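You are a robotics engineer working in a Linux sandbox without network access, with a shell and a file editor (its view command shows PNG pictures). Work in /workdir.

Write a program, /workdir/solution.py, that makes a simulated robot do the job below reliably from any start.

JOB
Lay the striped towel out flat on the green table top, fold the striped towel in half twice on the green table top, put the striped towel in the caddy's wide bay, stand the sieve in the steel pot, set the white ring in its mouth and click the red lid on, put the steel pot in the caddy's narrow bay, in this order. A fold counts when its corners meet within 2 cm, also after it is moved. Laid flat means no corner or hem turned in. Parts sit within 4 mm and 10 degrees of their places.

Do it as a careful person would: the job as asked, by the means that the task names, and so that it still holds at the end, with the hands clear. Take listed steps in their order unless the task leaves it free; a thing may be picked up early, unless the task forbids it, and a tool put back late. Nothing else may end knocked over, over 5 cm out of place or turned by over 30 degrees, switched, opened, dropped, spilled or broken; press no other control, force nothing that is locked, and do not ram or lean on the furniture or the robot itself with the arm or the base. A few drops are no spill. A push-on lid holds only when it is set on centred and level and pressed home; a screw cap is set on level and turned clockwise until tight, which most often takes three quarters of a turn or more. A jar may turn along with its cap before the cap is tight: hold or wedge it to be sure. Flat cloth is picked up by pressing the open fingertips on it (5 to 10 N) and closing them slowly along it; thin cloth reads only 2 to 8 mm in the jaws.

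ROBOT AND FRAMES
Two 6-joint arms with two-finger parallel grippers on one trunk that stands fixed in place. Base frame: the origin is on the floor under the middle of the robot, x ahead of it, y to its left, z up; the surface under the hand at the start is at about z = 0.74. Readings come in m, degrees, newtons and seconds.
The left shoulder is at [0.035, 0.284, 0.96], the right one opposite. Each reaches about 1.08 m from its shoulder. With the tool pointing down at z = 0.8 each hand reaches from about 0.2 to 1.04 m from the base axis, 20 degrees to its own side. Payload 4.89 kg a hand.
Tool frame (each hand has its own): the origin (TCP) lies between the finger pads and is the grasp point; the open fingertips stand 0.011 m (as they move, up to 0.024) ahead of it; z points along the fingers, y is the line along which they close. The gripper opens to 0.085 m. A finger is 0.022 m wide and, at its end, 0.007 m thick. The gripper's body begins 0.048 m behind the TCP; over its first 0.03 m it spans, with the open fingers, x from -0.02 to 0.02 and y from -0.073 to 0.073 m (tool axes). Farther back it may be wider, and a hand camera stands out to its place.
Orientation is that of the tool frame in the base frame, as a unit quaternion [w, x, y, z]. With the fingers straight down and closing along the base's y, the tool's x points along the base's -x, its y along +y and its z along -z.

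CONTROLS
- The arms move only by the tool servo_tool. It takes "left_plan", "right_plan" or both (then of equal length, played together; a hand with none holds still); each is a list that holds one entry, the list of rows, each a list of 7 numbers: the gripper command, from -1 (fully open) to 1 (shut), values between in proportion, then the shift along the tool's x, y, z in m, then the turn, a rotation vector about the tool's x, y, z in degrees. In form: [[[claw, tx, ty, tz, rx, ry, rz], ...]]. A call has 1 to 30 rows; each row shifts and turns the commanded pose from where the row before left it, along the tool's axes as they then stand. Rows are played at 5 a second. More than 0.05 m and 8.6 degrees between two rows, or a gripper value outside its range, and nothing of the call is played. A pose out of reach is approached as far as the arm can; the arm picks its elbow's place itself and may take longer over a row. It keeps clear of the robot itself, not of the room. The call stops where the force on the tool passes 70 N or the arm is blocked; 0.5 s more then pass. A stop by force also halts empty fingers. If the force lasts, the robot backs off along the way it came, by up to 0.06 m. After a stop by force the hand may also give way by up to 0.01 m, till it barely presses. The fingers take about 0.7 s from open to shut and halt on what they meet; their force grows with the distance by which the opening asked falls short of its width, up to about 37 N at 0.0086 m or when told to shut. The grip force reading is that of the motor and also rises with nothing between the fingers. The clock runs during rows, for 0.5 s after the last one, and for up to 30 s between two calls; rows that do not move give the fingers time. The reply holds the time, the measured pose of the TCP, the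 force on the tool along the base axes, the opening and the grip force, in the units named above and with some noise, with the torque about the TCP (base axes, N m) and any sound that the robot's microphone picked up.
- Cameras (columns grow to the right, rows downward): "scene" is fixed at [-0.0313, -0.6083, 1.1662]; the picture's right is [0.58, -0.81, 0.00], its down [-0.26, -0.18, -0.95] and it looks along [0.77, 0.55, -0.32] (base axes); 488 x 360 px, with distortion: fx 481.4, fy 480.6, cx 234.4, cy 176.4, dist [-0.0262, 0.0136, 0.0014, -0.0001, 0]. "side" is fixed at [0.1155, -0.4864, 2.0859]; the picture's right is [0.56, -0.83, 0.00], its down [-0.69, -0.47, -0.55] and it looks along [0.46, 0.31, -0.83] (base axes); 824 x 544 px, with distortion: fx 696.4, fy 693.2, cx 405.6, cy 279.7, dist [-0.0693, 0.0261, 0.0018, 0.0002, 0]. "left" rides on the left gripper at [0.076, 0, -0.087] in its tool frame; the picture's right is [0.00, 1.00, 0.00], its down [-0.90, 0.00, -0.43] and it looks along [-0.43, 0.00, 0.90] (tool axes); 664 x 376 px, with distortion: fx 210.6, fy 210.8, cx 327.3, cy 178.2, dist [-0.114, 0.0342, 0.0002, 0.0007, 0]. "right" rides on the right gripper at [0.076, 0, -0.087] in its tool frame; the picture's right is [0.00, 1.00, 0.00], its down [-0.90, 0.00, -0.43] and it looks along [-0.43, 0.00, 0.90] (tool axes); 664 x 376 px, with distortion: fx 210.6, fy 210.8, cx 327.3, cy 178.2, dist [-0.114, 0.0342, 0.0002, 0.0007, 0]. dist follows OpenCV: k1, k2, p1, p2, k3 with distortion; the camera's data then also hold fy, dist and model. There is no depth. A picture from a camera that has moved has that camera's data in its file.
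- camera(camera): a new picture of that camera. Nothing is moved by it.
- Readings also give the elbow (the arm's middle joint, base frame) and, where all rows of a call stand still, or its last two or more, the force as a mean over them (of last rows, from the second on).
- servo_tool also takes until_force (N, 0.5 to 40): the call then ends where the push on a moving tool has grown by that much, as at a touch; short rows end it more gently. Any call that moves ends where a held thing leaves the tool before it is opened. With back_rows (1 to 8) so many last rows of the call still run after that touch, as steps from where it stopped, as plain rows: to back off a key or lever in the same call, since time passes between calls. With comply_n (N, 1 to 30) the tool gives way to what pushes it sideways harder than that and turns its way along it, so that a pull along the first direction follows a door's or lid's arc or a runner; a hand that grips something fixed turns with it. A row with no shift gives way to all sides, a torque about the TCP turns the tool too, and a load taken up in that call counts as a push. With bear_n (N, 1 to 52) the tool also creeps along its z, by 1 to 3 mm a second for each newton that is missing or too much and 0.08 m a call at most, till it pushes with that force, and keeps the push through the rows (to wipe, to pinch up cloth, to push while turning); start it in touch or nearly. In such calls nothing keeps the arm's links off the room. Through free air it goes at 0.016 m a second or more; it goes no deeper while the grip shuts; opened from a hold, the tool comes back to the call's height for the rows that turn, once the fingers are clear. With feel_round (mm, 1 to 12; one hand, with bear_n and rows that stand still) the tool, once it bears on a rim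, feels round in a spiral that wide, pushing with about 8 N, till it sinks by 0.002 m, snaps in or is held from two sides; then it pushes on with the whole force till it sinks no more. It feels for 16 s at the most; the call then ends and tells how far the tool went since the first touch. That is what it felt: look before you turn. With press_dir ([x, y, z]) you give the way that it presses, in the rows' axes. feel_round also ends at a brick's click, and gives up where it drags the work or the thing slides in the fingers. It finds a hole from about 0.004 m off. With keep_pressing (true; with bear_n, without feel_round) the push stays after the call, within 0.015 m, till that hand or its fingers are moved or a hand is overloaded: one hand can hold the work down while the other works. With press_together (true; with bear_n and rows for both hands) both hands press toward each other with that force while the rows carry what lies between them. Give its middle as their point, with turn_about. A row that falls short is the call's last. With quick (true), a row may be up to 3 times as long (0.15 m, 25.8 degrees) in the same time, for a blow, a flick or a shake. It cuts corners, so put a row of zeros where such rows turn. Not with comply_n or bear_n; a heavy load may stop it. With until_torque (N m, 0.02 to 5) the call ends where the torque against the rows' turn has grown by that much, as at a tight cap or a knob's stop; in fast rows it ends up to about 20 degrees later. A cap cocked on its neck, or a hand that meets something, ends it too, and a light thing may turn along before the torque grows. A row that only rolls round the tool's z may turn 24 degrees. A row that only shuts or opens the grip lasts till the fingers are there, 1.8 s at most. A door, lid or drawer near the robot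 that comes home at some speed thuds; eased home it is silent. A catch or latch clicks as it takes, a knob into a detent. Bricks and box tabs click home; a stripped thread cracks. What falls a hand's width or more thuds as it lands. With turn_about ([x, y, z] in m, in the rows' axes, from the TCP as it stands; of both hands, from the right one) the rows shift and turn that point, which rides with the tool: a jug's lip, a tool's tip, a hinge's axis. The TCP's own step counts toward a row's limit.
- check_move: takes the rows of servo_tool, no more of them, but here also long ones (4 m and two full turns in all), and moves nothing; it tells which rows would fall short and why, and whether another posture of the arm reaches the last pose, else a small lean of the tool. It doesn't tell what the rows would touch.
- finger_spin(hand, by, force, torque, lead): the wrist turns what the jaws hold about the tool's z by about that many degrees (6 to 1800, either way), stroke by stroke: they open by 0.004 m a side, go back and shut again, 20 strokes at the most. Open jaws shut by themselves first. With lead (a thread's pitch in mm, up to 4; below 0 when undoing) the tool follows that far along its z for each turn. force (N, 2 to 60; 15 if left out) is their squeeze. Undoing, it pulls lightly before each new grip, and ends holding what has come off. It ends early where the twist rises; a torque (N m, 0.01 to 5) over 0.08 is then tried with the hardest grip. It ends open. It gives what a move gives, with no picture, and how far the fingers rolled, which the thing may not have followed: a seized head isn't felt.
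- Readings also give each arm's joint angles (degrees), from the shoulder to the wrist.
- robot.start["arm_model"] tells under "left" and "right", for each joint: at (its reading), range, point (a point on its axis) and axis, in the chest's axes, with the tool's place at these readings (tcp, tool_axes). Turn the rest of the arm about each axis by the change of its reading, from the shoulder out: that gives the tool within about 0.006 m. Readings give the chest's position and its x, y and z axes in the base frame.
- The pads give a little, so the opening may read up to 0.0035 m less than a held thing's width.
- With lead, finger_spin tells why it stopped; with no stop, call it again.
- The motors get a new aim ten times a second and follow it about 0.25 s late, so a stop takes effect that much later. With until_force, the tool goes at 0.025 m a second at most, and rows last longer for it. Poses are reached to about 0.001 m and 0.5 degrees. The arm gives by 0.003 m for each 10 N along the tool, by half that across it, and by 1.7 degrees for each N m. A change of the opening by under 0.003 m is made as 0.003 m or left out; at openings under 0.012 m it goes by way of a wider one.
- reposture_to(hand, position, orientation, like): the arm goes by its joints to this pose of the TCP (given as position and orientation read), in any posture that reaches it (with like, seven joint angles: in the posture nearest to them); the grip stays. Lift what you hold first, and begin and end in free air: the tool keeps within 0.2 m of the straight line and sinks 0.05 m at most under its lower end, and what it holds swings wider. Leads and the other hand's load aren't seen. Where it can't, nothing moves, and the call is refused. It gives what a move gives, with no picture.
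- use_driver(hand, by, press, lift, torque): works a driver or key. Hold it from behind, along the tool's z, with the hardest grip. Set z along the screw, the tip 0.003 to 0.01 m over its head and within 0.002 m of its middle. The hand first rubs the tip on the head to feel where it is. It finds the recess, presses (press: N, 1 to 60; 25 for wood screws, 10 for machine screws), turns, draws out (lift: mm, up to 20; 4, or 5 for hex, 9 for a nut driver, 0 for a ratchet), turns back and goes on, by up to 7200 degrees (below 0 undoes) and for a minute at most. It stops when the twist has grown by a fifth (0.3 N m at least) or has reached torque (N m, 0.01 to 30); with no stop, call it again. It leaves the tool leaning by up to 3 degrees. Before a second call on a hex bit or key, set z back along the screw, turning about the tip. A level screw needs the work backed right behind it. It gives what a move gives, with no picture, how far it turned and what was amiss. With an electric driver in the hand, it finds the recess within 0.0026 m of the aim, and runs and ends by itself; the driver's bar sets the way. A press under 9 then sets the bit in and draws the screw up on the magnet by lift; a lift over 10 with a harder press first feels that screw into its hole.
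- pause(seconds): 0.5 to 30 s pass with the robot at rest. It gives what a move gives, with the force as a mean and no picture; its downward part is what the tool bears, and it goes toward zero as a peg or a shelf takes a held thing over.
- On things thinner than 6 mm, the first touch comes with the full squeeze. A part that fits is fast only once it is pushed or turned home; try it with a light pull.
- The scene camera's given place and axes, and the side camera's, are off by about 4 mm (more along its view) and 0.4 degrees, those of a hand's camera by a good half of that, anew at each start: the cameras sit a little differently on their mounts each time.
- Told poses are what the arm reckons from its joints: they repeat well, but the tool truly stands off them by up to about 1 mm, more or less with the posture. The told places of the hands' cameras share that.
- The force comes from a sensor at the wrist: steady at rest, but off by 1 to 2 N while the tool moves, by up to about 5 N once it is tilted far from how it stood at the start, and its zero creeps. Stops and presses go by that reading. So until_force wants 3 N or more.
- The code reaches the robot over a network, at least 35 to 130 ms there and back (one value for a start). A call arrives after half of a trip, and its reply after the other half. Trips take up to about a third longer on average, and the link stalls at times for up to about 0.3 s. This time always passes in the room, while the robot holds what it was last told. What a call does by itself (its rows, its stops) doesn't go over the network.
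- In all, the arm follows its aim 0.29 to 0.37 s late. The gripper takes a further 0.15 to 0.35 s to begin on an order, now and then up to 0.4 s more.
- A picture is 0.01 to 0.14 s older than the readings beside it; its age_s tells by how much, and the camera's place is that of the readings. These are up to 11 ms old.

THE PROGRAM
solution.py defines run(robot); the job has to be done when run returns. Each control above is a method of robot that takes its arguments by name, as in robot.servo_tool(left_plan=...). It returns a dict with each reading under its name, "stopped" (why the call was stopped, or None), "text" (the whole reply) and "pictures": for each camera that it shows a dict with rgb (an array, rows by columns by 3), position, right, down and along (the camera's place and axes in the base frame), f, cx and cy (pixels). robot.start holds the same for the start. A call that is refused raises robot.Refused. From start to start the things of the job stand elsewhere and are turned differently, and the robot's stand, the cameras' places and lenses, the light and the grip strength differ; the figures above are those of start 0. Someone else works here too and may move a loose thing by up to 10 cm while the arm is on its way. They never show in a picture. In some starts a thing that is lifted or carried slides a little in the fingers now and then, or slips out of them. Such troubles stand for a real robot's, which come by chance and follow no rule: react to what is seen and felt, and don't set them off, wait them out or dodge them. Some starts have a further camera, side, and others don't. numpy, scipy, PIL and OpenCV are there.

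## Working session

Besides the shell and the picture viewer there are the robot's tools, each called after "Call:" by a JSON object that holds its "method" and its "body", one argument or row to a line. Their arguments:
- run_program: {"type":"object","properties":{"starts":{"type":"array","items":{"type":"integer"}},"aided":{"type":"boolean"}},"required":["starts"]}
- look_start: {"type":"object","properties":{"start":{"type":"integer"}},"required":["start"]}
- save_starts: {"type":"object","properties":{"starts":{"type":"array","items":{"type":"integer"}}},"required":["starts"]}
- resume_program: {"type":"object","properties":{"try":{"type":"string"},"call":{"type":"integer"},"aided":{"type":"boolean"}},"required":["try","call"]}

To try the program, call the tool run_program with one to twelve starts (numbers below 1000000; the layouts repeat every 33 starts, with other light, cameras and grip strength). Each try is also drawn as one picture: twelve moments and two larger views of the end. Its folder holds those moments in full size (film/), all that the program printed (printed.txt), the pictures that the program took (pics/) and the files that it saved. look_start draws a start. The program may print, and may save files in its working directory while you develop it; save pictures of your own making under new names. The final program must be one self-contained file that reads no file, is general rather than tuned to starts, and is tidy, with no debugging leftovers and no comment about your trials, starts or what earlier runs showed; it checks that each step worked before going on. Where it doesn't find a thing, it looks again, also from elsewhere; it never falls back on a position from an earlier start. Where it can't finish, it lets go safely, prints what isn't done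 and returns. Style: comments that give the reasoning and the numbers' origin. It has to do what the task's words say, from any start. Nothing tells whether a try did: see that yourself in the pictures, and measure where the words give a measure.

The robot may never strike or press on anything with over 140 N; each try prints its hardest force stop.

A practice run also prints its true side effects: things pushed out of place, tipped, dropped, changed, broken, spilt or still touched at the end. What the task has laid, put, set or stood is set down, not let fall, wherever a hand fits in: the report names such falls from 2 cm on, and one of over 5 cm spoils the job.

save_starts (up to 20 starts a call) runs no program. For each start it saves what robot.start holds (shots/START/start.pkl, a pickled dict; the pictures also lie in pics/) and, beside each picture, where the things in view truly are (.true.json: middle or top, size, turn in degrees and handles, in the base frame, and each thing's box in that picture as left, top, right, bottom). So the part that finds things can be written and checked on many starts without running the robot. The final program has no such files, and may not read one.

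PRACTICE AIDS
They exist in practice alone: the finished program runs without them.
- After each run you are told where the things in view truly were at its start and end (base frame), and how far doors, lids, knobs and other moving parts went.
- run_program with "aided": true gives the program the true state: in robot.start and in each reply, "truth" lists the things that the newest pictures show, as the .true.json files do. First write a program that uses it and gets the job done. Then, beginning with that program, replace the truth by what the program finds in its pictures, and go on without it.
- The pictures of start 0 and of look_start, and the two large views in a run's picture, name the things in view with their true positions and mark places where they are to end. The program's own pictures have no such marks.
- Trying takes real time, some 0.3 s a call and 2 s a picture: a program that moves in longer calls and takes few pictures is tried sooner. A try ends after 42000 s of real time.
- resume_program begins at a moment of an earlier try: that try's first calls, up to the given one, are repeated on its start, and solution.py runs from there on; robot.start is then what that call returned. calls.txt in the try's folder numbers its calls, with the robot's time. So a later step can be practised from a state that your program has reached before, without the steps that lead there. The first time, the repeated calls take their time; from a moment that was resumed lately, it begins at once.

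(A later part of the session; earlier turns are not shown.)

```bash
cd /workdir; cat src/d_towel.py
```

```text
# ----------------------------------------------------------------------------------------------
# Handling the towel
# ----------------------------------------------------------------------------------------------

INSET = 0.018       # from the corner along the hem, so that the 22 mm finger is wholly on the cloth
LAYER = 0.002       # the towel's thickness
PRESSED = 0.0007    # and what is left of that under a fingertip or in the jaws
OVERHANG = {1: 0.019, 2: 0.0205, 4: 0.0235}     # over the table's edge, by layers; 0.04 would hang straight down
GAP = 0.005         # between the table's edge and the fingertips that take the overhang
ABOVE = 0.012       # the fingertips' height over the cloth when they let a hem go
RIGHT_HANDS_REACH = 0.24    # the y up to which the right arm keeps 7 cm from the parked left one
AHEAD = np.array([1.0, 0.0])
PARKED = {"left": To((0.6, 0.42, 1.02), DOWN, OPEN), "right": To((0.62, -0.25, 1.02), DOWN, OPEN)}


def tip_pose(xy, height, axes, opening=0.0):
    """The pose at which the fingertips' middle is over xy, and their lowest edge `height` over the table."""
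    below = 0.011 * abs(axes[2, 0]) + (opening / 2 + 0.007) * abs(axes[2, 1])
    return at(xy, TABLE_Z + height + below) - tip_length(opening) * axes[:, 2], axes


def table_lean(hand, places, yaw):
    """The least lean about the closing line that brings the fingertips to the places, or None. A lean
    that lowers the hand's camera is kept to 22 degrees, which leaves it 7 cm up, clear of the caddy."""
    for lean in sorted(range(-44, 23, 2), key=abs):
        if all(reaches(hand, *tip_pose(xy, 0.01, hand_axes(yaw, lean))) for xy in places):
            return lean
    return None


def low_pose(hand, xy, height, yaw, opening=0.0):
    """Fingertips level, `height` over xy, and as upright as the reach allows."""
    p, axes = tip_pose(xy, height, hand_axes(yaw, table_lean(hand, [xy], yaw) or 0))
    return tip_pose(xy, height, within_reach(hand, p, axes), opening)


def hem_pose(hand, xy, height, lean, pointing, side):
    """For holding a hem by its faces: the fingers lean toward `pointing` (at 90 degrees they are level)
    and close in that same upright plane. `side` puts the camera on the right (1) or on the left (-1).
    A lean back toward the robot is given up as far as the reach demands."""
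    while True:
        axes = hand_axes(bearing(pointing) + 90 * side, lean, bearing(pointing))
        p = at(xy, TABLE_Z + height) - tip_length(0) * axes[:, 2]
        if lean >= 30 or reaches(hand, p, axes):
            return p, within_reach(hand, p, axes)
        lean += 1


class Hold:
    """Where a hand takes a near hem by its faces: `inset` in from the right (side 1) or left (-1) corner."""

    def __init__(self, hand, side, inset):
        self.hand, self.side, self.inset = hand, side, inset


class Pinch:
    """A place to pinch cloth. The inner finger comes down at `anchor` and stays there, so that the
    rest of the towel isn't pulled; the other comes down further along `outward` and sweeps in."""

    def __init__(self, hand, anchor, outward, opening, slack=45):
        self.hand, self.anchor, self.opening = hand, np.asarray(anchor, float), opening
        self.level = 0.0        # of what the cloth lies on, over the table
        # Of the two yaws that close along `outward`, first the one with the camera away from the other hand.
        ahead = radial(hand, anchor) + (20 if hand == "right" else -20)
        square = ahead + wrap(bearing(outward) - 90 - ahead, 180)
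        away = square + wrap(radial(hand, anchor) - square, 180)
        # Where reach is short, the closing line is turned so that the lean is away from the shoulder.
        yaws = [square + np.sign(away - square) * min(given, abs(away - square)) for given in range(0, slack + 1, 5)]
        for self.yaw in [y for yaw in yaws for y in (yaw, yaw - 180 * np.sign(yaw - ahead)) if abs(y - ahead) < 160]:
            side = heading(self.yaw + 90)
            self.outward = side if side @ outward > 0 else -side
            self.lean = table_lean(hand, [self.anchor, self.anchor + self.outward * opening / 2], self.yaw)
            if self.lean is not None:
                break

    def possible(self):
        return self.lean is not None

    def ready(self):
        """The pose with the open fingertips just over the cloth."""
        axes = hand_axes(self.yaw, self.lean)
        return tip_pose(self.anchor + self.outward * self.opening / 2, self.level + 0.005, axes, self.opening)


def hem_pinch(hand, place, outward, bite):
    """A pinch that takes `bite` of the hem at `place`; the outer finger starts just off the cloth."""
    return Pinch(hand, place - bite * outward, outward, bite + 0.006)


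def hem_pinches(ends, bite=0.034):
    """Pinches for both hands at the left and the right end of a long hem."""
    left, right = ends
    along = unit(left.xy - right.xy)
    outward = -across(along) * np.sign(across(along) @ (left.short + right.short))
    return [hem_pinch(h, c.xy - s * along * (INSET if c.score else INSET + 0.005), outward, bite)
            for h, c, s in zip(HANDS, ends, (1, -1))]


def corner_pinch(hand, corner):
    """A pinch that straddles a corner 2.2 cm in from its tip, where it is as wide as the jaws."""
    centre, side = corner.xy + 0.022 * corner.inward, across(corner.inward)
    side = side * np.sign(side @ heading(radial(hand, centre)))
    pinch = Pinch(hand, centre, side, 0.044, slack=90)
    pinch.anchor = centre - pinch.outward * pinch.opening / 2
    return pinch


LONG_HEM = [Hold("left", -1, INSET), Hold("right", 1, INSET)]


def facing(hand, yaw, direction, wanted):
    """The yaw that turns a direction in the held cloth as wanted, as far as the wrist comfortably goes."""
    ahead = 20 if hand == "right" else -10
    return ahead + np.clip(wrap(yaw + bearing(wanted) - bearing(direction) - ahead), -125, 125)


class TowelJob:
    def __init__(self, arms, find_caddy):
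        self.arms, self.find_caddy = arms, find_caddy
        self.front = self.right = self.left = None      # the free part of the table
        self.middle = None                              # where the towel is laid out

    def travel(self, ways):
        """Moves empty hands; those that are low first rise over the tallest thing on the table."""
        clear = TABLE_Z + 0.13
        now = {h: self.arms.aim[h][0] for h in ways}
        if any(p[2] < clear - 0.01 for p in now.values()):
            ways = {h: [To(at(now[h], max(now[h][2], clear)))] + way for h, way in ways.items()}
        return self.arms.move(ways, quick=True)

    def park(self, *hands):
        away = [h for h in hands if dist(self.arms.aim[h][0], PARKED[h].p) > 0.01 or self.arms.opening[h] < OPEN]
        if away:
            self.travel({h: [PARKED[h]] for h in away})

    # ---- looking

    def view(self, near, hand="left", height=1.05, park=True, layers=1):
        """A map from above. It is clear of the fingers from 0.19 behind `near` to 0.18 ahead of it."""
        ways = {h: [PARKED[h]] for h in HANDS if h != hand and park}
        self.travel({hand: [To(*view_pose(hand, near, height), OPEN), To()], **ways})
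        return Map(self.arms.picture(hand), TABLE_Z + layers * LAYER)

    def look(self, near, height=1.05, layers=1, right_up_to=0.0):
        """The towel as seen from above, from higher up or elsewhere if it isn't wholly in view.
        The right hand looks up to the given y, the left one beyond it."""
        lookouts = [(0.8, 0.25), (0.85, -0.15), (0.9, 0.1)]
        for attempt in range(5):
            hand = "right" if near[1] < right_up_to else "left"
            towel = Towel(self.view(near, hand, height + 0.03 * attempt, layers=layers))
            dbg_towel(towel)  #DBG
            if towel.found and (towel.whole or attempt >= 3):
                return towel
            if towel.found:
                near = (towel.rim.min(0) + towel.rim.max(0)) / 2
                near[0] = min(near[0] - 0.02 * attempt, 0.92)
            elif lookouts:
                near = lookouts.pop(0)
        raise Trouble("the towel wasn't found on the table")

    def survey(self):
        """Finds the towel, the table's front edge and the free stretch between the other things."""
        seen = [Towel(Map(self.arms.robot.start["pictures"][h])) for h in HANDS]
        near = max((t for t in seen if t.found), key=lambda t: t.area, default=None)
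        near = np.array([0.85, 0.2]) if near is None else near.centre
        towel = self.look(np.array([min(near[0] - 0.06, 0.86), near[1]]))
        things = towel.view.xy[sum(blobs(towel.obstacles, 0.0004 / towel.view.cell ** 2), np.zeros_like(towel.mask))]
        self.front = self.view((0.78, towel.centre[1]), height=1.0, layers=0).front_edge(towel.centre[1])
        ys = things[(things[:, 0] > self.front + 0.02) & (things[:, 0] < self.front + 0.4), 1]
        self.right = max(ys[ys < towel.centre[1]], default=towel.centre[1] - 0.3)
        self.left = min(ys[ys > towel.centre[1]], default=towel.centre[1] + 0.3)
        # The right hand is the one short of reach, so the towel goes only 6 cm clear of that side.
        self.middle = np.array([self.front + 0.035 + TOWEL_SHORT / 2, self.right + 0.065 + TOWEL_LONG / 2])
        log('survey', self.front, self.right, self.left, self.middle)  #DBG
        return towel

    # ---- taking hold and letting go

    def hover(self, *pinches):
        ways = {}
        for pinch in pinches:
            p, axes = pinch.ready()
            ways[pinch.hand] = [To(p - 0.05 * axes[:, 2] + 0.015 * UP, axes, pinch.opening), To()]
        return self.travel(ways)

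    def pinch(self, *pinches):
        """From hovering, presses the open fingertips on the cloth and closes them along it. True if
        every hand then holds cloth; if not, all have let go."""
        arms, down, shut = self.arms, {}, {}
        for pinch in pinches:
            p, axes = pinch.ready()
            down[pinch.hand] = [To(p + 0.012 * UP, axes, rows=2), To(p)]
            p = p - 0.004 * UP
            sweep = pinch.opening / 2 * at(pinch.outward, 0)
            # The gripper follows about a row later than the arm, so it is sent off a row earlier.
            shut[pinch.hand] = [To(p), To(), To(opening=0.8 * pinch.opening), To(p - 0.8 * sweep, opening=0, rows=4),
                                To(p - sweep), To(rows=2)]
        hands = list(down)
        if arms.move(down):
            arms.move(shut, bear_n=7)
            if any(arms.width(h) > 0.012 for h in hands):
                arms.pause()
            if self.holding(*hands):
                return True
        arms.move({h: [To(arms.aim[h][0] + 0.012 * UP), To(opening=0.04), To(),
                       To(arms.aim[h][0] + 0.06 * UP, rows=2)] for h in hands})
        return False

    def holding(self, *hands):
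        """Cloth reads 2 to 8 mm in the jaws (a small loop less), empty jaws 0."""
        return all(0.0005 < self.arms.width(h) < 0.02 and self.arms.opening[h] == 0 for h in hands)

    def let_go(self, outward, length):
        """Opens a little and draws the jaws outward, so that the inner finger lays the held end over."""
        ways = {}
        for hand, direction in outward.items():
            p = self.arms.aim[hand][0] + length * at(direction, 0)
            ways[hand] = [To(opening=0.022), To(), To(p, rows=4), To(p + 0.05 * UP, rows=2)]
        self.arms.move(ways)

    # ---- spreading

    def yaw(self, hand):
        return tilt_and_yaw(hand, *self.arms.aim[hand])[1]

    def trail(self, hand, yaw):
        """Lifts the towel till it hangs free from one hand, then lowers it toward the left, so that
        its lowest corners trail behind. True if the hand still holds it."""
        arms, x, y = self.arms, self.front + 0.14, self.right + 0.11
        length = 0.42 if hand == "left" else max(0, RIGHT_HANDS_REACH - y)
        top = np.hypot(TOWEL_LONG, TOWEL_SHORT) + 0.04
        now = arms.aim[hand][0]
        way = [To(at(now, max(now[2], TABLE_Z + 0.2)))]
        for part, height in ((0, top), (0.24, top - 0.08), (0.57, top - 0.2), (1, top - 0.36)):
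            way.append(To(*carry_pose(hand, (x, y + part * length, TABLE_Z + height), yaw), rows=4))
        arms.move({hand: way})
        return self.holding(hand)

    def put_down(self, trailing=False):
        """With one hand or none left on the towel, it is laid along the table and let go."""
        arms = self.arms
        held = [h for h in HANDS if self.holding(h)]
        held = held[:1]
        self.travel({h: [To(opening=0.04), PARKED[h]] for h in HANDS if h not in held})
        for hand in held:
            if trailing or self.trail(hand, np.clip(self.yaw(hand), -90, 90)):
                xy = np.array([self.front + 0.14, np.clip(arms.aim[hand][0][1], self.right + 0.1, self.left - 0.1)])
                arms.move({hand: [To(*low_pose(hand, xy, 0.04, self.yaw(hand)), rows=4)]})
                self.let_go({hand: AHEAD}, 0.0)

    def hang_and_trail(self, corner):
        """Lifts the towel by one corner and trails it. The right hand takes a corner of the trailing
        end, the one on the same long hem if it shows, and both lay the towel out."""
        arms = self.arms
        first = corner_pinch("left", corner)
        if not (self.hover(first) and self.pinch(first)):
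            return
        yaw = facing("left", first.yaw, corner.inward, (0, -1))
        if not self.trail("left", yaw):
            return self.put_down()
        end = Towel(self.view((self.front + 0.17, self.right + 0.19), "right", 1.0, park=False))
        dbg_towel(end)  #DBG
        if not end.found:
            return self.put_down(trailing=True)
        held = arms.aim["left"][0][:2]
        tip = end.tip(end.rim[end.rim[:, 1].argmin()])
        corners = [c for c in end.corners() if c.score > 0.4 and c.xy[1] < tip.xy[1] + 0.14]
        on_hem = [c for c in corners if c.xy[1] > tip.xy[1] + 0.035 and unit(held - c.xy) @ c.long > 0.8]
        choice = on_hem + [c for c in corners if c.xy[1] < tip.xy[1] + 0.035] + [tip]
        # The hands keep 22 cm apart, and both fingers have to come down on the table.
        pinches = [corner_pinch("right", c) for c in choice if c.xy[1] < held[1] - 0.22 and c.xy[0] > self.front + 0.01]
        second = next((p for p in pinches if p.possible()), None)
        log('trail', [(c.xy.round(3).tolist(), round(float(c.score), 2)) for c in choice], 'on_hem', len(on_hem), second and (second.yaw, second.lean))  #DBG
        if not (second and self.hover(second) and self.pinch(second) and self.holding("left")):
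            return self.put_down(trailing=True)
        self.lay({"left": yaw, "right": second.yaw}, min(dist(arms.aim["left"][0], arms.aim["right"][0]) - 0.03, 0.42))

    def lay(self, yaws, span, bite=0.034, stretch=True):
        """Lifts the towel clear with both hands, pulls it taut between them, lets it hang in front of
        the table and draws it back on over the edge, which combs out what has curled in."""
< truncated lines 281-417 >
...    presses = [0.045 * inward + k.side * (0.025 if len(holds) > 1 else TOWEL_SHORT / 4) * along for k in holds]
        self.over({k.hand: (c + p, yaw) for k, c, p, yaw in zip(holds, corners, presses, yaws)}, layers)
        pictures = [arms.picture(k.hand) for k in holds]
        seen = [corner_near(picture, c, -inward - k.side * along, TABLE_Z + layers * LAYER, self.front)
                for picture, k, c in zip(pictures, holds, corners)]
        if any(s is None or dist(s, c) > 0.02 for s, c in zip(seen, corners)):
            return None
        # Each hand goes by the edge as its own camera sees it.
        fronts = [edge_near(picture, self.front, s[1] - 0.03 * k.side) for picture, k, s in zip(pictures, holds, seen)]
        self.front = float(np.mean(fronts))
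        grips = [s + k.side * k.inset * along for k, s in zip(holds, seen)]
        if len(holds) > 1:
            swing, y = -bearing(inward), (grips[0][1] + grips[1][1]) / 2
            goals = [np.array([x - OVERHANG[layers], y - k.side * dist(*grips) / 2]) for k, x in zip(holds, fronts)]
        else:
            # Askew, one side of the finger comes nearer to the edge than its middle.
            x = fronts[0] - OVERHANG[layers] - 0.011 * abs(inward[1])
            swing, goals = 0, [grips[0] + (x - grips[0][0]) / inward[0] * inward]
        spin = turn(UP, swing)[:2, :2]
        paths = {k.hand: [(s + p, yaw), (goal + spin @ (s + p - grip), yaw + swing)]
                 for k, s, p, yaw, grip, goal in zip(holds, seen, presses, yaws, grips, goals)}
        self.slide(paths, layers)
        inward = spin @ inward
        places = [goal + (OVERHANG[layers] - GAP) * inward for goal in goals]
        log('edge', fronts, [p.round(4).tolist() for p in places], bearing(inward))  #DBG
        if self.scoop(holds, places, inward, layers):
            return places
        # Pushed, cloth buckles, so it is pulled back on to the table by its far end.
        far = (dist(depth, 0) - 0.09) * inward
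        paths = {h: [(path[-1][0] + far + k * inward, path[-1][1]) for k in (0, 0.045)] for h, path in paths.items()}
        self.over({h: path[0] for h, path in paths.items()}, layers)
        self.slide(paths, layers)
        return []

    def scoop(self, holds, places, inward, layers):
        """An overhanging hem droops by up to 45 degrees and doesn't slide on the pads. So the lower
        finger goes in under it, lifts it level, and stays there while the other comes down on it."""
        arms, wide = self.arms, 0.055 + 0.005 * layers
        near, under, shut, away = {}, {}, {}, {}
        for k, place in zip(holds, places):
            lean = next(a for a in range(90, 0, -2) if wrist_pitch(k.hand, *hem_pose(k.hand, place - 0.03 * inward, 0, a, inward, k.side)) < 268)

            def lower_finger(back, height, opening, rows, asked=None):
                p, axes = hem_pose(k.hand, place - back * inward, height, lean, inward, k.side)
                p = p + opening / 2 * axes[:, 1] * np.sign(axes[2, 1]) + (tip_length(0) - tip_length(opening)) * axes[:, 2]
                return To(p, axes, opening if asked is None else asked, rows)

            high = To(*hem_pose(k.hand, place - 0.04 * inward, 0.08, 35, inward, k.side), wide)
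            # The top is 25 mm thick; any lower, the fingertip could hook under it.
            near[k.hand] = [high, lower_finger(0.028, -0.023, wide, 2), To()]
            under[k.hand] = [lower_finger(-0.002, -0.023, wide, 3), To(), lower_finger(0, 0.001, wide, 4)]
            # The gripper follows some two rows later than the arm, so it is sent off as much earlier.
            shut[k.hand] = [To(opening=2 / 3 * wide, rows=2), lower_finger(0, 0.001, wide / 3, 4, 0), lower_finger(0, layers * LAYER / 2, 0, 2), To()]
            away[k.hand] = [To(opening=wide), To(at(place - 0.06 * inward, TABLE_Z + 0.01), rows=3), high]
            log('   lean', k.hand, lean)  #DBG
        arms.move(near, quick=True)
        if arms.move(under):
            dbg_pics(arms, list(under))  #DBG
            arms.move(shut)
            dbg_pics(arms, list(under))  #DBG
            # A hem that has rolled up in the jaws reads 9 mm or more; too little means a layer is missing.
            if any(arms.width(h) > 0.0075 for h in shut):
                arms.pause()
            if self.holding(*shut) and all(0.0004 + layers * PRESSED < arms.width(h) < 0.0065 + 0.0005 * layers for h in shut):
                return True
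        arms.move(away)
        return False

    @staticmethod
    def lift(hold, place, inward, height, ahead=0.0):
        """The way up from the edge. The fingers keep in line with the cloth, which hangs as a chain does."""
        return [To(*hem_pose(hold.hand, place + ahead * h / height * inward, h, lean, inward, hold.side), rows=3)
                for h, lean in ((0.03, 48), (0.075, 28), (height, 12))]

    def set_down(self, hands, way):
        """Opens and draws the jaws off a hem that is held just over its place. The lower finger lays it over."""
        arms, way = self.arms, 0.028 * unit(way)
        arms.move({h: [To(opening=0.02), To(), To(arms.aim[h][0] + way, rows=4), To(arms.aim[h][0] + way + 0.05 * UP, rows=2)]
                   for h in hands})

    # ---- folding

    def fold_over(self, towel, holds, layers, beyond):
        """Folds the near end of the towel onto its far end, and `beyond` past it."""
        arms, level = self.arms, TABLE_Z + layers * LAYER
        near_right, near_left, far_left, far_right = towel.frame()
        depth = (far_left + far_right - near_left - near_right) / 2
        inward, half = unit(depth), dist(depth, 0) / 2
        places = self.take_at_edge(holds, [near_right if k.side > 0 else near_left for k in holds], depth, layers)
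        if not places:
            return
        inward = AHEAD if len(holds) > 1 else inward
        along, hands = across(inward), [k.hand for k in holds]
        bite = OVERHANG[layers] - GAP
        free = half - bite

        def station(k, xy, height, lean, rows):
            return To(*hem_pose(k.hand, xy, 2 * layers * LAYER + height, lean, inward, k.side), rows=rows)

        ways = {}
        for k, p in zip(holds, places):
            # Lifting the hem by half the length draws the far end in, so the crease comes 3 cm from the edge.
            crease = p + (0.03 + GAP) * inward
            ways[k.hand] = self.lift(k, p, inward, 1.08 * half) + [
                station(k, crease + 0.25 * free * inward, 0.93 * free, -5, 3),
                station(k, crease + 0.55 * free * inward, 0.68 * free, -20, 3),
                station(k, crease + (free - 0.04) * inward, 0.055, -30, 3), To()]
        if not (arms.move(ways) and self.holding(*hands)):
            return self.put_down()
        # The lower corners are in view now, and each hand goes by its own.
        ways = {}
        for k, p in zip(holds, places):
            guess = p + (0.03 + GAP + half) * inward - k.side * k.inset * along
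            corner = corner_near(arms.picture(k.hand), guess, inward - k.side * along, level, self.front)
            # The curve that the cloth hangs in when it is let go puts the hem 2 mm further.
            end = (guess if corner is None else corner) + k.side * k.inset * along + (beyond - bite - 0.002) * inward
            ways[k.hand] = [station(k, end - 0.01 * inward, ABOVE + 0.02, -30, 3), station(k, end, ABOVE, -30, 3), To()]
            log('release', k.hand, end, np.degrees(np.arcsin(ways[k.hand][1].axes[0, 2])))  #DBG
        arms.move(ways)
        dbg_pics(arms, hands)  #DBG
        self.set_down(hands, at(inward, 0))
        dbg_pics(arms, hands)  #DBG

    def fold(self, towel, holds, layers, beyond=0.0):
        """Gives the towel after a fold, which is tried again as long as it leaves the towel as it was."""
        for _ in range(3):
            self.fold_over(towel, holds, layers, beyond)
            towel = self.look(np.array([self.front + 0.135, towel.centre[1]]), 1.02 if layers == 1 else 0.98, 2 * layers)
            if not (self.laid_out(towel) if layers == 1 else self.end_on(towel)):
                break
        return towel

    @staticmethod
    def end_on(towel):
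        """Whether the towel is folded once and points at the table's edge."""
        near_right, _, _, far_right = towel.frame()
        return towel.shaped(2) and far_right[0] - near_right[0] > 0.92 * TOWEL_LONG

    def turn_strip(self, towel):
        """Turns the once folded towel under both hands, so that its right end comes to the table's edge."""
        near_right, near_left, far_left, far_right = towel.frame()
        length = (near_left + far_left - near_right - far_right) / 2
        start, span = (near_right + far_right) / 2 + 0.045 * unit(length), dist(length, 0) - 0.08
        # The left arm has to pass the right wrist. In the arm model that leaves 6 cm at least if the
        # strip ends at this y, 8 degrees askew, and each hand presses 2.2 cm to its own side.
        y, askew, aside = np.clip(0.17, self.right + 0.1, self.left - 0.15), 8, 0.022
        paths = {"left": [], "right": []}
        for part in np.linspace(0, 1, 6):
            angle = bearing(length) + part * (askew - bearing(length))
            along = heading(angle)
            # The end's near corner slides along just behind the edge.
            x = self.front + 0.01 + along @ [0.045, TOWEL_SHORT / 4]
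            xy = start + [min(1, 2 * part), part] * (np.array([x, y]) - start)
            paths["right"].append((xy - aside * across(along), angle))
            paths["left"].append((xy + span * along + aside * across(along), angle))
        self.over({h: path[0] for h, path in paths.items()}, 2, 0.05)
        self.slide(paths, 2)
        return self.look(np.array([self.front + 0.22, y + 0.02]), 1.13, 2)

    # ---- putting away

    def turn_packet(self, towel):
        """Turns the folded towel under the right hand's open fingertips until its hems face the table's
        edge. Carried by its crease, its layers would fan out and come down up to 15 mm apart."""
        for _ in range(3):
            # The wrist has most room for half a turn clockwise.
            by = wrap(270 - bearing(towel.open_end())) - 90
            goal = np.array([self.front + 0.035 + TOWEL_LONG / 4, np.clip(towel.centre[1], self.right + 0.16, self.left - 0.16)])
            if not towel.shaped(4) or (abs(by) < 5 and dist(goal, towel.centre) < 0.03):
                break
            last = -90 if by < -45 else 90
            yaws = np.linspace(last - by, last, 2 + int(abs(by)) // 50)
            path = [(towel.centre, yaws[0])] + [(goal, yaw) for yaw in yaws[1:]]
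            self.park("left")
            self.over({"right": path[0]}, 4, 0.07)
            self.slide({"right": path}, 4)
            towel = self.look(goal, 0.98, 4, right_up_to=RIGHT_HANDS_REACH)
            log('TURNED2', by)  #DBG
        return towel

    def carry_to(self, towel, caddy):
        """Lays the folded towel in the wide bay, crease first. False if it wasn't lifted."""
        arms = self.arms
        near_right, near_left, far_left, far_right = towel.frame()
        depth = (far_left + far_right - near_left - near_right) / 2
        inward, length, width = unit(depth), dist(depth, 0), dist(near_left + far_left, near_right + far_right) / 2
        # As near to the four corners, which are on the left, as it can be held and still hang straight.
        aside = 0.012
        hold = Hold("right", 1, width / 2 + aside)
        places = self.take_at_edge([hold], [near_right], depth, 4)
        if not places:
            return False
        along = across(caddy.narrow_side)
        along = along * np.sign(along[0])
        hang = length - OVERHANG[4] + GAP
        # The crease is drawn back by about 1 cm as the rest comes down.
        landing = caddy.wide_bay + (length / 2 + 0.008) * along + aside * across(along)

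        def station(back, height, lean, rows):
            return To(*hem_pose("right", landing - back * along, height, lean, along, 1), rows=rows)

        # The crease is carried 9 cm high, over the tallest of the parts.
        way = self.lift(hold, places[0], inward, hang + 0.02, ahead=0.1)
        way.append(To(*hem_pose("right", places[0] + 0.14 * inward, hang + 0.09, 5, inward, 1), rows=3))
        way += [station(0, hang + 0.09, 5, 14), To(rows=2)]
        if arms.move({"right": way}) and self.holding("right"):
            dbg_pics(arms, ["right"])  #DBG
            arms.move({"right": [station(0, hang + 0.015, 5, 4), station(0.035, hang - 0.01, 10, 4), station(0.08, hang - 0.05, 15, 3),
                                 station(hang - 0.06, 0.07, 25, 3), station(hang - 0.012, CADDY_FLOOR + 3 * LAYER + ABOVE, 30, 4), To()]})
            dbg_pics(arms, ["right"])  #DBG
            # The way back is upward, as the bay's wall is close behind.
            self.set_down(["right"], at(-along, 1))
            dbg_pics(arms, ["right"])  #DBG
        else:
            self.put_down()
        return True

    def stow(self, towel):
        """Gives the towel as it lies after it has been put in the wide bay, and whether it is neatly inside."""
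        for _ in range(3):
            towel = self.turn_packet(towel)
            if not towel.shaped(4):
                return towel, False
            self.park("left")
            if self.carry_to(towel, self.find_caddy()):
                break
            towel = self.look(towel.centre, 0.98, 4, right_up_to=RIGHT_HANDS_REACH)
        caddy = self.find_caddy()
        towel = Towel(Map(caddy.picture, TABLE_Z + CADDY_FLOOR + 4 * LAYER))
        dbg_towel(towel)  #DBG
        if towel.found and caddy.holds(towel.rim):
            return towel, towel.shaped(4)
        return self.look(self.middle), False

    # ---- the whole

    def do(self):
        """Whenever a check fails, the towel is shaken out and begun again."""
        towel = self.survey()
        for attempt in range(5):
            towel = self.spread(self.start_afresh(towel) if attempt else towel)
            log('FLAT')  #DBG
            towel = self.fold(towel, LONG_HEM, 1)
            log('FOLD1')  #DBG
            if not towel.shaped(2):
                continue
            towel = self.turn_strip(towel)
            log('TURNED')  #DBG
            if not self.end_on(towel):
                continue
            # One hand holds the end near its middle. Laying the folded towel in the bay bends it, which
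            # takes its upper half back by 10 mm; half of that is given in advance.
            towel = self.fold(towel, [Hold("left", 1, 0.06)], 2, beyond=0.007)
            log('FOLD2')  #DBG
            if not towel.shaped(4):
                continue
            towel, neat = self.stow(towel)
            log('STOWED', neat)  #DBG
            neat = neat and not (attempt == 0 and VAR.get('redo'))  #DBG
            if neat:
                return
        raise Trouble("the towel's corners don't meet")
```

```bash
cd /workdir; sed -n 275,420p src/d_towel.py
```

```text
            return self.put_down(trailing=True)
        self.lay({"left": yaw, "right": second.yaw}, min(dist(arms.aim["left"][0], arms.aim["right"][0]) - 0.03, 0.42))

    def lay(self, yaws, span, bite=0.034, stretch=True):
        """Lifts the towel clear with both hands, pulls it taut between them, lets it hang in front of
        the table and draws it back on over the edge, which combs out what has curled in."""
        arms, end = self.arms, self.middle[0] + TOWEL_SHORT / 2 - bite - 0.45 * ABOVE

        def both(x, height, rows=1):
            places = {h: np.array([x, self.middle[1] + s * span / 2]) for h, s in zip(HANDS, (1, -1))}
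            return {h: To(*low_pose(h, places[h], height, yaws[h]), rows=rows) for h in HANDS}

        def play(*stations, **options):
            return arms.move({h: [s[h] for s in stations] for h in HANDS}, **options)

        rise = {h: To(arms.aim[h][0] + max(0, TABLE_Z + 0.12 - arms.aim[h][0][2]) * UP) for h in HANDS}
        if not (play(rise, both(self.front + 0.1, 0.3, 5)) and self.holding(*HANDS)):
            return self.put_down()
        if stretch:
            span = 0.45
            play(both(self.front + 0.1, 0.3), until_force=3)
            # A hem gives about 4 mm for each newton; all but a little of that is handed back.
            pull = (arms.force("right")[1] - arms.force("left")[1]) / 2
            tips = [arms.aim[h][0] + tip_length(0) * arms.aim[h][1][:, 2] for h in HANDS]
            span = tips[0][1] - tips[1][1] - 0.004 * max(0, pull - 0.7)
            log('span', span, pull)  #DBG
        if not self.holding(*HANDS):
            return self.put_down()
        # Held closer together than a long hem's ends, it would hang too deep to come back on in full.
        out = [both(self.front - 0.07, 0.26), both(self.front - 0.06, 0.1, 4)] if span > 0.32 else [both(self.front + 0.05, 0.42)]
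        back = [both(end - 0.11, 0.09, 7), both(end - 0.04, 0.04, 3), both(end, ABOVE, 3)]
        if not (play(*out, *back) and self.holding(*HANDS)):
            return self.put_down()
        self.let_go({h: AHEAD for h in HANDS}, bite + 0.45 * ABOVE)

    def lay_by_hem(self, ends):
        """Takes the two ends of a long hem and lays the towel out from it."""
        left, right = ends
        # Two clean corners a full hem apart need no stretching.
        clean = min(c.score for c in ends) > 0.45 and dist(left.xy, right.xy) > TOWEL_LONG - 0.005
        inward = unit(left.short + right.short)
        if clean and inward[0] > 0.95 and self.in_lane(left.xy, right.xy):
            log('hem', 'faces', [(c.xy.round(3).tolist(), round(float(c.score), 2)) for c in ends])  #DBG
            places = self.take_at_edge(LONG_HEM, [left.xy, right.xy], TOWEL_SHORT * inward, 1)
            if places:
                self.arms.move({k.hand: self.lift(k, p, AHEAD, 0.2) for k, p in zip(LONG_HEM, places)})
                self.lay({"left": -90, "right": 90}, dist(*places), OVERHANG[1] - GAP, stretch=False)
            if places is not None:
                return
        pinches = hem_pinches(ends)
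        log('hem', clean, [(c.xy.round(3).tolist(), round(float(c.score), 2)) for c in ends], [(round(p.yaw), p.lean) for p in pinches])  #DBG
        if all(p.possible() for p in pinches) and self.hover(*pinches) and self.pinch(*pinches):
            swing = 90 - bearing(left.xy - right.xy)
            self.lay({p.hand: p.yaw + swing for p in pinches}, dist(pinches[0].anchor, pinches[1].anchor), stretch=not clean)

    def in_lane(self, left, right):
        """Whether hands at these two places keep clear of the other things on the table."""
        return self.right + 0.015 < right[1] and left[1] < self.left - 0.015

    def fetch(self, towel):
        """Brings the towel back from the caddy or from among the parts. It is pinched where it is
        widest, at a height that is found by touch, and lifted straight up until it hangs free."""
        arms = self.arms
        depth = cv2.distanceTransform(towel.mask.astype(np.uint8), cv2.DIST_L2, 3)
        widest = towel.view.xy[depth > 0.9 * depth.max()]
        centre = widest[np.linalg.norm(widest - towel.centre, axis=1).argmin()]
        side = across(heading(radial("right", centre)))
        pinch = Pinch("right", centre - 0.022 * side, side, 0.044)
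        if not pinch.possible():
            raise Trouble("the towel lies out of reach")
        pinch.level = 0.03
        self.park("left")
        self.hover(pinch)
        p = pinch.ready()[0]
        arms.move({"right": [To(p + 0.04 * UP), To(p - 0.04 * UP)]}, until_force=3)
        pinch.level += arms.pose("right")[0][2] - p[2] + 0.005
        log('fetch', centre, pinch.level)  #DBG
        if self.pinch(pinch):
            arms.move({"right": [To(*carry_pose("right", at(arms.aim["right"][0], TABLE_Z + 0.48), pinch.yaw))]})
            self.put_down()

    def start_afresh(self, towel):
        """Hangs the towel by a corner and lays it down again; gives it as it then lies."""
        corners = [c for c in towel.corners() + towel.tips()
                   if c.xy[0] > self.front + 0.02 and c.xy[1] > self.right and corner_pinch("left", c).possible()]
        if corners:
            log('hang', corners[0].xy, corners[0].score)  #DBG
            self.hang_and_trail(corners[0])
        else:
            self.fetch(towel)
        return self.look(self.middle)

    def laid_out(self, towel):
        """Whether the towel is flat, with a long hem to the table's edge and clear of the other things."""
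        near_right, near_left = towel.frame()[:2]
        return towel.shaped(1) and near_left[1] - near_right[1] > 0.95 * TOWEL_LONG and self.in_lane(near_left, near_right)

    def spread(self, towel):
        """Lays the towel out from a long hem until it is flat. Where none shows, or where that has
        stopped helping, it is hung by a corner and laid out afresh."""
        patience = 4
        for _ in range(30):
            if self.laid_out(towel):
                return towel
            before = towel.area
            hems = [e for e in towel.long_hems(towel.corners()) if all(p.possible() for p in hem_pinches(e))]
            if hems and patience > 0:
                self.lay_by_hem(hems[0])
                towel = self.look(self.middle)
                patience -= 1 if towel.area > min(before + 0.008, 0.88 * TOWEL_LONG * TOWEL_SHORT) else 2
            else:
                towel, patience = self.start_afresh(towel), 4
        raise Trouble("the towel doesn't lie flat")

    # ---- taking a hem by its faces. A pinch leaves a crease that stands up by 2 cm; this leaves none.

    def over(self, starts, layers, opening=0.0):
        """Brings the fingertips 5 cm over {hand: (xy, yaw)}."""
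        return self.travel({h: [To(*low_pose(h, xy, layers * LAYER + 0.05, yaw, opening), opening), To()]
                            for h, (xy, yaw) in starts.items()})

    def slide(self, paths, layers):
        """Presses the fingertips on the cloth and slides it along {hand: [(xy, yaw), ...]}. The pads
        grip it better than the layers grip each other, and those better than the table."""
        arms = self.arms

        def station(hand, place, height, rows):
            return To(*low_pose(hand, place[0], layers * PRESSED + height, place[1], arms.opening[hand]), rows=rows)

        # bear_n creeps slowly, so the rows themselves go as deep as the arm gives under its 5 N.
        arms.move({h: [station(h, path[0], 0.02, 2), station(h, path[0], 0.005, 2)] for h, path in paths.items()})
        arms.move({h: [station(h, path[0], -0.001, 1), To(rows=2)] + [station(h, p, -0.001, 3) for p in path[1:]] + [To()]
                   for h, path in paths.items()}, bear_n=5)
        arms.move({h: [To(arms.aim[h][0] + 0.015 * UP), To(arms.aim[h][0] + 0.06 * UP)] for h in paths})

    def take_at_edge(self, holds, corners, depth, layers):
        """Draws the near hem a little over the table's edge and takes it by its faces; `depth` leads
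        from that hem to the far one. Gives the fingertips' places; [] if a grip was bad, None if a
        corner wasn't where it had been seen."""
        arms, inward, along = self.arms, unit(depth), across(unit(depth))
        yaws = [bearing(inward) + 90 * k.side for k in holds]
        # A single hand pulls on the middle of the folded towel's width, so as not to turn it.
        presses = [0.045 * inward + k.side * (0.025 if len(holds) > 1 else TOWEL_SHORT / 4) * along for k in holds]
        self.over({k.hand: (c + p, yaw) for k, c, p, yaw in zip(holds, corners, presses, yaws)}, layers)
        pictures = [arms.picture(k.hand) for k in holds]
        seen = [corner_near(picture, c, -inward - k.side * along, TABLE_Z + layers * LAYER, self.front)
```

```bash
cd /workdir; cat src/c_see.py
```

```text
# ----------------------------------------------------------------------------------------------
# Seeing the table: a hand camera's picture is redrawn as a map of a level plane.
# ----------------------------------------------------------------------------------------------

# Where the open gripper stands in its own camera's picture (left half; the right is its mirror).
OWN_FINGER = np.array([(0, 376), (0, 362), (122, 262), (172, 246), (226, 198), (263, 198),
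                       (263, 252), (246, 292), (262, 303), (332, 303), (332, 376)])


def disc(radius_px):
    size = 2 * int(round(radius_px)) + 1
    return cv2.getStructuringElement(cv2.MORPH_ELLIPSE, (size, size))


def grow(mask, radius_px):
    return cv2.dilate(mask.astype(np.uint8), disc(radius_px)) > 0


def shrink(mask, radius_px):
    return cv2.erode(mask.astype(np.uint8), disc(radius_px)) > 0


def blobs(mask, least_px):
    count, labels, stats, _ = cv2.connectedComponentsWithStats(mask.astype(np.uint8))
    return [labels == i for i in range(1, count) if stats[i, cv2.CC_STAT_AREA] >= least_px]


def outline(mask):
    """The (row, column) pixels round the mask's largest blob."""
    contours, _ = cv2.findContours(mask.astype(np.uint8), cv2.RETR_EXTERNAL, cv2.CHAIN_APPROX_NONE)
    return max(contours, key=cv2.contourArea)[:, 0, ::-1]


def filled(mask):
    out = np.zeros(mask.shape, np.uint8)
    contours, _ = cv2.findContours(mask.astype(np.uint8), cv2.RETR_EXTERNAL, cv2.CHAIN_APPROX_NONE)
    cv2.drawContours(out, contours, -1, 1, -1)
    return out > 0


class Map:
    """A picture redrawn on the plane at height z; rows run along x, columns along y.

    Colours are judged by logarithms of channel ratios, taken relative to the table's own colour,
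    which drops out brightness, shadows and the camera's colour cast.
    """

    def __init__(self, picture, z=TABLE_Z + 0.002, box=(0.5, 1.26, -0.56, 0.86), cell=0.002, jaws_open=True):
        self.origin, self.cell = np.array([box[0], box[2]]), cell
        self.eye = np.asarray(picture["position"], float)
        xs, ys = np.arange(box[0], box[1], cell), np.arange(box[2], box[3], cell)
        self.xy = np.stack(np.meshgrid(xs, ys, indexing="ij"), -1)
        points = np.dstack([self.xy, np.full(self.xy.shape[:2], z)])
        uv = np.nan_to_num(project(picture, points), nan=-9).astype(np.float32)
        rgb = picture["rgb"]
        free = np.ones(rgb.shape[:2], np.uint8)
        mirror = np.array([rgb.shape[1] - 9, 0]) + OWN_FINGER * [-1, 1]
        for side in (OWN_FINGER, mirror) if jaws_open else ():
            cv2.fillPoly(free, [side.astype(np.int32)], 0)
        self.seen = shrink(cv2.remap(free, uv, None, cv2.INTER_NEAREST), 1)
        self.rgb = cv2.remap(rgb, uv, None, cv2.INTER_LINEAR)
        green, warm, light = self.tones(self.rgb)
        g, w, li = self.tones(rgb)
        top = (g > 0.1) & (w < 0.25) & (li > np.log(50)) & (free > 0)
        if top.sum() < 500:
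            top = free > 0
        self.green = green / max(np.median(g[top]), 0.1)    # 1 on the table, 0 on grey and blue
        self.warm = warm - np.median(w[top])                # red over blue
        self.light = light - np.median(li[top])
        self.table = self.seen & (self.green > 0.5) & (np.abs(self.warm) < 0.27)
        self.brass = (self.green > 0.55) & (self.warm > 0.27)
        self.red = (self.green < -1.2) & (self.warm > 0.7)

    @staticmethod
    def tones(rgb):
        r, g, b = np.moveaxis(np.log(cv2.GaussianBlur(rgb.astype(np.float32), (0, 0), 0.6) + 4), -1, 0)
        return g - (r + b) / 2, r - b, (r + g + b) / 3

    def px(self, metres):
        return metres / self.cell

    def place(self, pixels):
        return self.origin + np.asarray(pixels) * self.cell

    def sample(self, layer, xy):
        """The layer's values at places (any shape, last axis x and y)."""
        i = np.rint((np.asarray(xy) - self.origin) / self.cell).astype(int)
        return layer[np.clip(i[..., 0], 0, layer.shape[0] - 1), np.clip(i[..., 1], 0, layer.shape[1] - 1)]

    def cloth(self):
        """What is white or blue, or a stain on white; specks and lines under 4 mm are left out."""
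        # Stains are as warm as wood or yellow cloth, but under 4 cm across.
        others = blobs(self.seen & (self.warm > 0.36), 0.0015 / self.cell ** 2)
        cloth = ((self.green < 0.5) | (self.light > 0.4) | (self.warm < -0.33)) & self.seen & (self.light > -0.75)
        if others:
            cloth &= ~grow(np.any(others, 0), self.px(0.002))
        return grow(shrink(cloth, self.px(0.002)), self.px(0.002)) & cloth

    def front_edge(self, y):
        """The x of the table's front edge near y. The camera has to be over the table: from in front,
        the edge's face and the shelf below it would be taken for the top."""
        top = self.top() & self.table & (np.abs(self.xy[..., 1] - y) < 0.2)
        return float(np.percentile(self.xy[top.argmax(0), 0, 0][top.any(0)], 30)) - self.cell / 2

    def top(self):
        """The table top with all that stands on it: the hull of the large green patches."""
        patches = blobs(shrink(self.table, self.px(0.006)), 0.01 / self.cell ** 2)
        out = np.zeros(self.table.shape, np.uint8)
        if patches:
            points = np.argwhere(grow(np.any(patches, 0), self.px(0.006)))[:, ::-1]
            cv2.fillConvexPoly(out, cv2.convexHull(points.astype(np.int32)), 1)
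        return out > 0


# ----------------------------------------------------------------------------------------------
# Seeing the towel
# ----------------------------------------------------------------------------------------------

# Measured on the flat towel: its size, and the band that holds the two blue stripes, as distances
# from a short hem.
TOWEL_LONG, TOWEL_SHORT = 0.40, 0.27
STRIPES = (0.025, 0.053)


def patch(us, vs):
    return np.array([(u, v) for u in us for v in vs]) / 1000


class Corner:
    """A corner of the towel, with the directions in which its short and its long hem leave it."""

    def __init__(self, xy, short, long, score):
        self.xy, self.short, self.long, self.score = xy, short, long, score
        self.inward = unit(short + long)


class Towel:
    """The towel's silhouette in a map: the blob of cloth that has most blue."""

    def __init__(self, view):
        self.view = view
        top = view.top()
        cloth = view.cloth() & top
        self.blue = cloth & (view.warm < -0.25) & (view.green < 0.6)
        # In a heap the stripes may all be hidden; then the largest bright blob is taken.
        bright = cloth & (view.light > 0.25)
        worth = [((b & self.blue).sum() + 0.02 * (b & bright).sum(), b) for b in blobs(cloth, 0.004 / view.cell ** 2)]
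        merit, best = max(worth, key=lambda w: w[0], default=(0, None))
        self.found = merit * view.cell ** 2 > 1e-4
        if not self.found:
            return
        self.mask = filled(best)
        self.blue &= self.mask
        self.white = self.mask & ~self.blue
        self.bare = view.seen & ~self.mask
        self.rim = view.place(outline(self.mask))
        self.area = self.mask.sum() * view.cell ** 2
        self.centre = view.xy[self.mask].mean(0)
        self.whole = not (grow(self.mask, 4) & ~view.seen).any()
        self.obstacles = shrink(top & view.seen & ~view.table & ~grow(self.mask, view.px(0.008)), 1)

    def share(self, layer, origin, u, v, points):
        """The share of a patch (in the axes u and v from origin) that lies on the layer."""
        return float(self.view.sample(layer, origin + points[:, :1] * u + points[:, 1:] * v).mean())

    def corners(self):
        """Corners on the silhouette, best first.

        A corner shows a white hem, then the stripes running out at the long hem, and table along
        both hems. That pattern is tried at every convex place of the rim, in every direction and
        mirrored; the product of the parts' shares is the score.
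        """
        inner = np.arange(5, 30, 6)
        parts = [(self.white, patch(inner, (5, 10, 15, 20)), 1.0),
                 (self.blue, patch(inner, (28, 31, 46, 49)), 0.85),
                 (self.white, patch(inner, (59, 65)), 1.0),
                 (self.bare, patch(np.arange(-2, 32, 6), (-5, -10)), 1.0),
                 (self.bare, patch((-5, -10), np.arange(0, 54, 7)), 1.0)]
        ring = np.array([heading(a) for a in range(0, 360, 20)]) * 0.012
        convex = self.view.sample(self.mask, self.rim[:, None] + ring).mean(1) < 0.42
        spots = self.rim[convex]
        angles = np.arange(0, 360, 6)
        u = np.array([heading(a) for a in angles] * 2)
        v = np.array([heading(a + side) for side in (90, -90) for a in angles])
        score = np.ones((len(spots), len(u)))
        for layer, points, full in parts:
            offsets = points[None, :, :1] * u[:, None] + points[None, :, 1:] * v[:, None]
            score *= np.minimum(1, self.view.sample(layer, spots[:, None, None] + offsets).mean(-1) / full)
        out = []
        while score.size and score.max() > 0.3:
            i = score.max(1).argmax()
            near = np.linalg.norm(spots - spots[i], axis=1) < 0.03
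            best = score[i].max()
            # Neighbouring places and directions that fit about as well are averaged.
            same = (u @ u[score[i].argmax()] > 0.9) & (v @ v[score[i].argmax()] > 0.9)
            weight = np.maximum(score - 0.85 * best, 0) * near[:, None] * same
            short = unit(weight.sum(0) @ u)
            out.append(Corner(weight.sum(1) @ spots / weight.sum(), short, unit(weight.sum(0) @ v), best))
            score[near] = 0
        return out

    def tip(self, xy):
        """A place on the rim as a makeshift corner that points away from the cloth round it."""
        near = self.view.xy[self.mask & (np.linalg.norm(self.view.xy - xy, axis=-1) < 0.04)]
        inward = bearing(near.mean(0) - xy)
        return Corner(np.asarray(xy, float), heading(inward - 45), heading(inward + 45), 0.0)

    def tips(self):
        """The silhouette's outermost places, farthest from its middle first."""
        places = [self.rim[(self.rim @ heading(a)).argmax()] for a in range(0, 360, 45)]
        return [self.tip(p) for p in sorted(places, key=lambda p: -dist(p, self.centre))]

    def stripe_run(self, corner):
        """How much of the two stripes runs on unbroken from a corner; 1 is the whole short hem."""
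        _, labels = cv2.connectedComponents(self.blue.astype(np.uint8), connectivity=4)
        points = patch((10, 20, 30), np.arange(22, 58, 2))
        own = np.unique(self.view.sample(labels, corner.xy + points[:, :1] * corner.short + points[:, 1:] * corner.long))
        run = (self.view.xy[np.isin(labels, own[own > 0])] - corner.xy) @ corner.short
        counts = np.histogram(run, np.arange(0.01, TOWEL_SHORT - 0.02, 0.01))[0]
        return float(np.minimum(1, counts / max(1, 0.85 * np.median(counts[:8]))).mean())

    def long_hems(self, corners):
        """Pairs (left, right) of corners with a straight long hem between them, best first.

        The far end need not look like a corner: it is enough that the silhouette comes to a point
        there. Of two flaps, the one whose stripes are whole lies on top and lifts off freely.
        """
        out = []
        for c in corners:
            if c.score < 0.45:
                continue
            reach = (self.rim - c.xy) @ c.long
            reach[np.abs((self.rim - c.xy) @ c.short) > 0.065] = 0
            ends = [e for e in corners if abs(dist(e.xy, c.xy) - TOWEL_LONG) < 0.025 and e.score > 0.45
                    and unit(e.xy - c.xy) @ c.long > 0.98 and e.long @ c.long < -0.9]
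            end = ends[0] if ends else self.tip(self.rim[reach.argmax()])
            along = unit(end.xy - c.xy)
            inward = across(along) * np.sign(across(along) @ c.short)
            covered = self.share(self.mask, c.xy, along, inward, patch(np.arange(30, 350, 10), (18,)))
            striped = self.share(self.blue, end.xy, -along, inward, patch(np.arange(15, 70, 3), (0, 6, 12, 18)))
            log('   cand', c.xy, round(c.score, 2), dist(end.xy, c.xy), covered, striped, self.stripe_run(c))  #DBG
            # An end that shows stripes may be curled in further than one that doesn't.
            if not (-0.06 if striped > 0.07 else -0.03) < dist(end.xy, c.xy) - TOWEL_LONG < 0.04 or covered < 0.9:
                continue
            end = Corner(end.xy, inward, -along, end.score)
            merit = 0.2 * c.score + end.score + 6 * self.stripe_run(c) + 0.2 * (striped > 0.07)
            # The hem that trailed behind in the last lay is the near one, and the likelier to be clean.
            merit += 0.4 * (inward[0] > 0.9) - 30 * max(0, TOWEL_LONG + 0.005 - dist(end.xy, c.xy)) * (end.score > 0)
            if abs(along[1]) > 0.3:
                out.append((merit, sorted((c, end), key=lambda k: -k.xy[1])))
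        return [pair for _, pair in sorted(out, key=lambda o: -o[0])]

    def frame(self):
        """The corners of the four-sided figure fitted to the rim: near right, near left, far left,
        far right. Lines are fitted to the middle of each side, as the corners are blurred."""
        box = cv2.boxPoints(cv2.minAreaRect((self.rim * 1000).astype(np.float32))).astype(float) / 1000
        box = box[np.argsort([bearing(p - box.mean(0)) % 360 for p in box])][[2, 1, 0, 3]]
        lines = []
        for a, b in zip(box, np.roll(box, -1, 0)):
            u = unit(b - a)
            along, off = (self.rim - a) @ u / dist(a, b), np.abs((self.rim - a) @ across(u))
            side = self.rim[(along > 0.05) & (along < 0.95) & (off < 0.025)]
            if len(side) < 5:
                return box
            ux, uy, x, y = cv2.fitLine((side * 1000).astype(np.float32), cv2.DIST_L1, 0, 0.01, 0.01).ravel()
            if abs(u @ [ux, uy]) < 0.8:
                return box
            lines.append((across([ux, uy]), across([ux, uy]) @ [x, y] / 1000))
        return np.array([np.linalg.solve([m[0], n[0]], [m[1], n[1]]) for m, n in zip(lines[-1:] + lines, lines)], float)

    def misfit(self):
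        """How far the rim falls short of the fitted figure, anywhere along it."""
        frame = self.frame()
        sides = np.concatenate([np.linspace(a, b, 30) for a, b in zip(frame, np.roll(frame, -1, 0))])
        return np.linalg.norm(sides[:, None] - self.rim, axis=-1).min(1).max()

    def shaped(self, layers):
        """Whether the silhouette is that of the flat towel (1 layer) or of a neat fold (2 or 4).
        A hem that misses its mate by 2 cm makes the folded side 1 cm longer."""
        frame = self.frame()
        sides = np.sort(np.linalg.norm(frame - np.roll(frame, -1, 0), axis=1))
        # Blur adds some 4 mm all round, and the towel stays a little stretched where it is laid.
        wanted = 1.03 * np.repeat([TOWEL_SHORT / min(layers, 2), TOWEL_LONG / max(layers / 2, 1)], 2)
        over = {1: (0.012, 0.012), 2: (0.008, 0.015), 4: (0.011, 0.011)}[layers]
        log('shape?', layers, sides.astype(float), self.misfit(), self.recess())  #DBG
        fits = (sides > wanted - 0.014).all() and (sides < wanted + np.repeat(over, 2)).all()
        return fits and self.misfit() < (0.011 if layers == 1 else 0.013) and (layers < 4 or self.recess() < 0.016)

    def open_end(self):
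        """The direction in which the twice folded towel has its hems: that of its stripes."""
        a, b, c, d = self.frame()
        length = unit(max((b + c - a - d, c + d - a - b), key=np.linalg.norm))
        return length if ((self.view.xy[self.blue] - self.centre) @ length).sum() > 0 else -length

    def recess(self):
        """How far the top layer of the twice folded towel ends short of those under it, at either side."""
        axes = np.array([self.open_end(), across(self.open_end())]).T
        cloth, blue = [(self.view.xy[layer] - self.centre) @ axes for layer in (self.mask, self.blue)]
        gaps = []
        for side in (-0.045, 0.045):
            ends = [points[np.abs(points[:, 1] - side) < 0.015, 0] for points in (cloth, blue)]
            if not all(map(len, ends)):
                return np.inf
            gaps.append(np.percentile(ends[0], 99.5) - np.percentile(ends[1], 98) - STRIPES[0])
        return max(gaps)


def corner_near(picture, guess, pointing, z, front):
    """From a close picture: the corner of the cloth near `guess` that points along `pointing`, or None."""
    box = (guess[0] - 0.08, guess[0] + 0.08, guess[1] - 0.08, guess[1] + 0.08)
    view = Map(picture, z, box, cell=0.001, jaws_open=False)
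    # The steel things are as grey as the cloth, so only the patch that lies behind the corner counts.
    behind = np.linalg.norm(view.xy - guess + 0.025 * unit(pointing), axis=-1) < 0.02
    cloth = max(blobs(view.cloth() & (view.xy[..., 0] > front), 0.0005 / view.cell ** 2), key=lambda b: (b & behind).sum(), default=None)
    if cloth is None:
        return None
    cloth &= np.linalg.norm(view.xy - guess, axis=-1) < 0.045
    if not cloth.any():
        return None
    points = view.xy[cloth]
    reach = points @ unit(pointing)
    # Blur rounds the corner off by about 2 mm.
    corner = points[reach > reach.max() - 0.0015].mean(0) + 0.002 * unit(pointing)
    # Round a true corner about a quarter is cloth, and most of the rest is bare table.
    ring = corner + 0.012 * np.array([heading(a) for a in range(0, 360, 10)])
    bare = view.sample(view.table, ring) | (ring[:, 0] < front + 0.002)
    dbg_corner(view, cloth, guess, corner, bare.mean())  #DBG
    return corner if bare.mean() > 0.4 and dist(corner, guess) < 0.04 else None


def edge_near(picture, front, y):
    """From a close picture taken over the table: the x of its front edge at y, or `front` if it is hidden."""
    view = Map(picture, TABLE_Z, (front - 0.015, front + 0.015, y - 0.01, y + 0.01), cell=0.0005, jaws_open=False)
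    on_top = view.table.mean(1) > 0.5
    # The floor's colour bleeds 2 mm into the top's.
    return front - 0.017 + view.cell * (~on_top).sum() if on_top[-6:].all() and not on_top[2:8].any() else front
```

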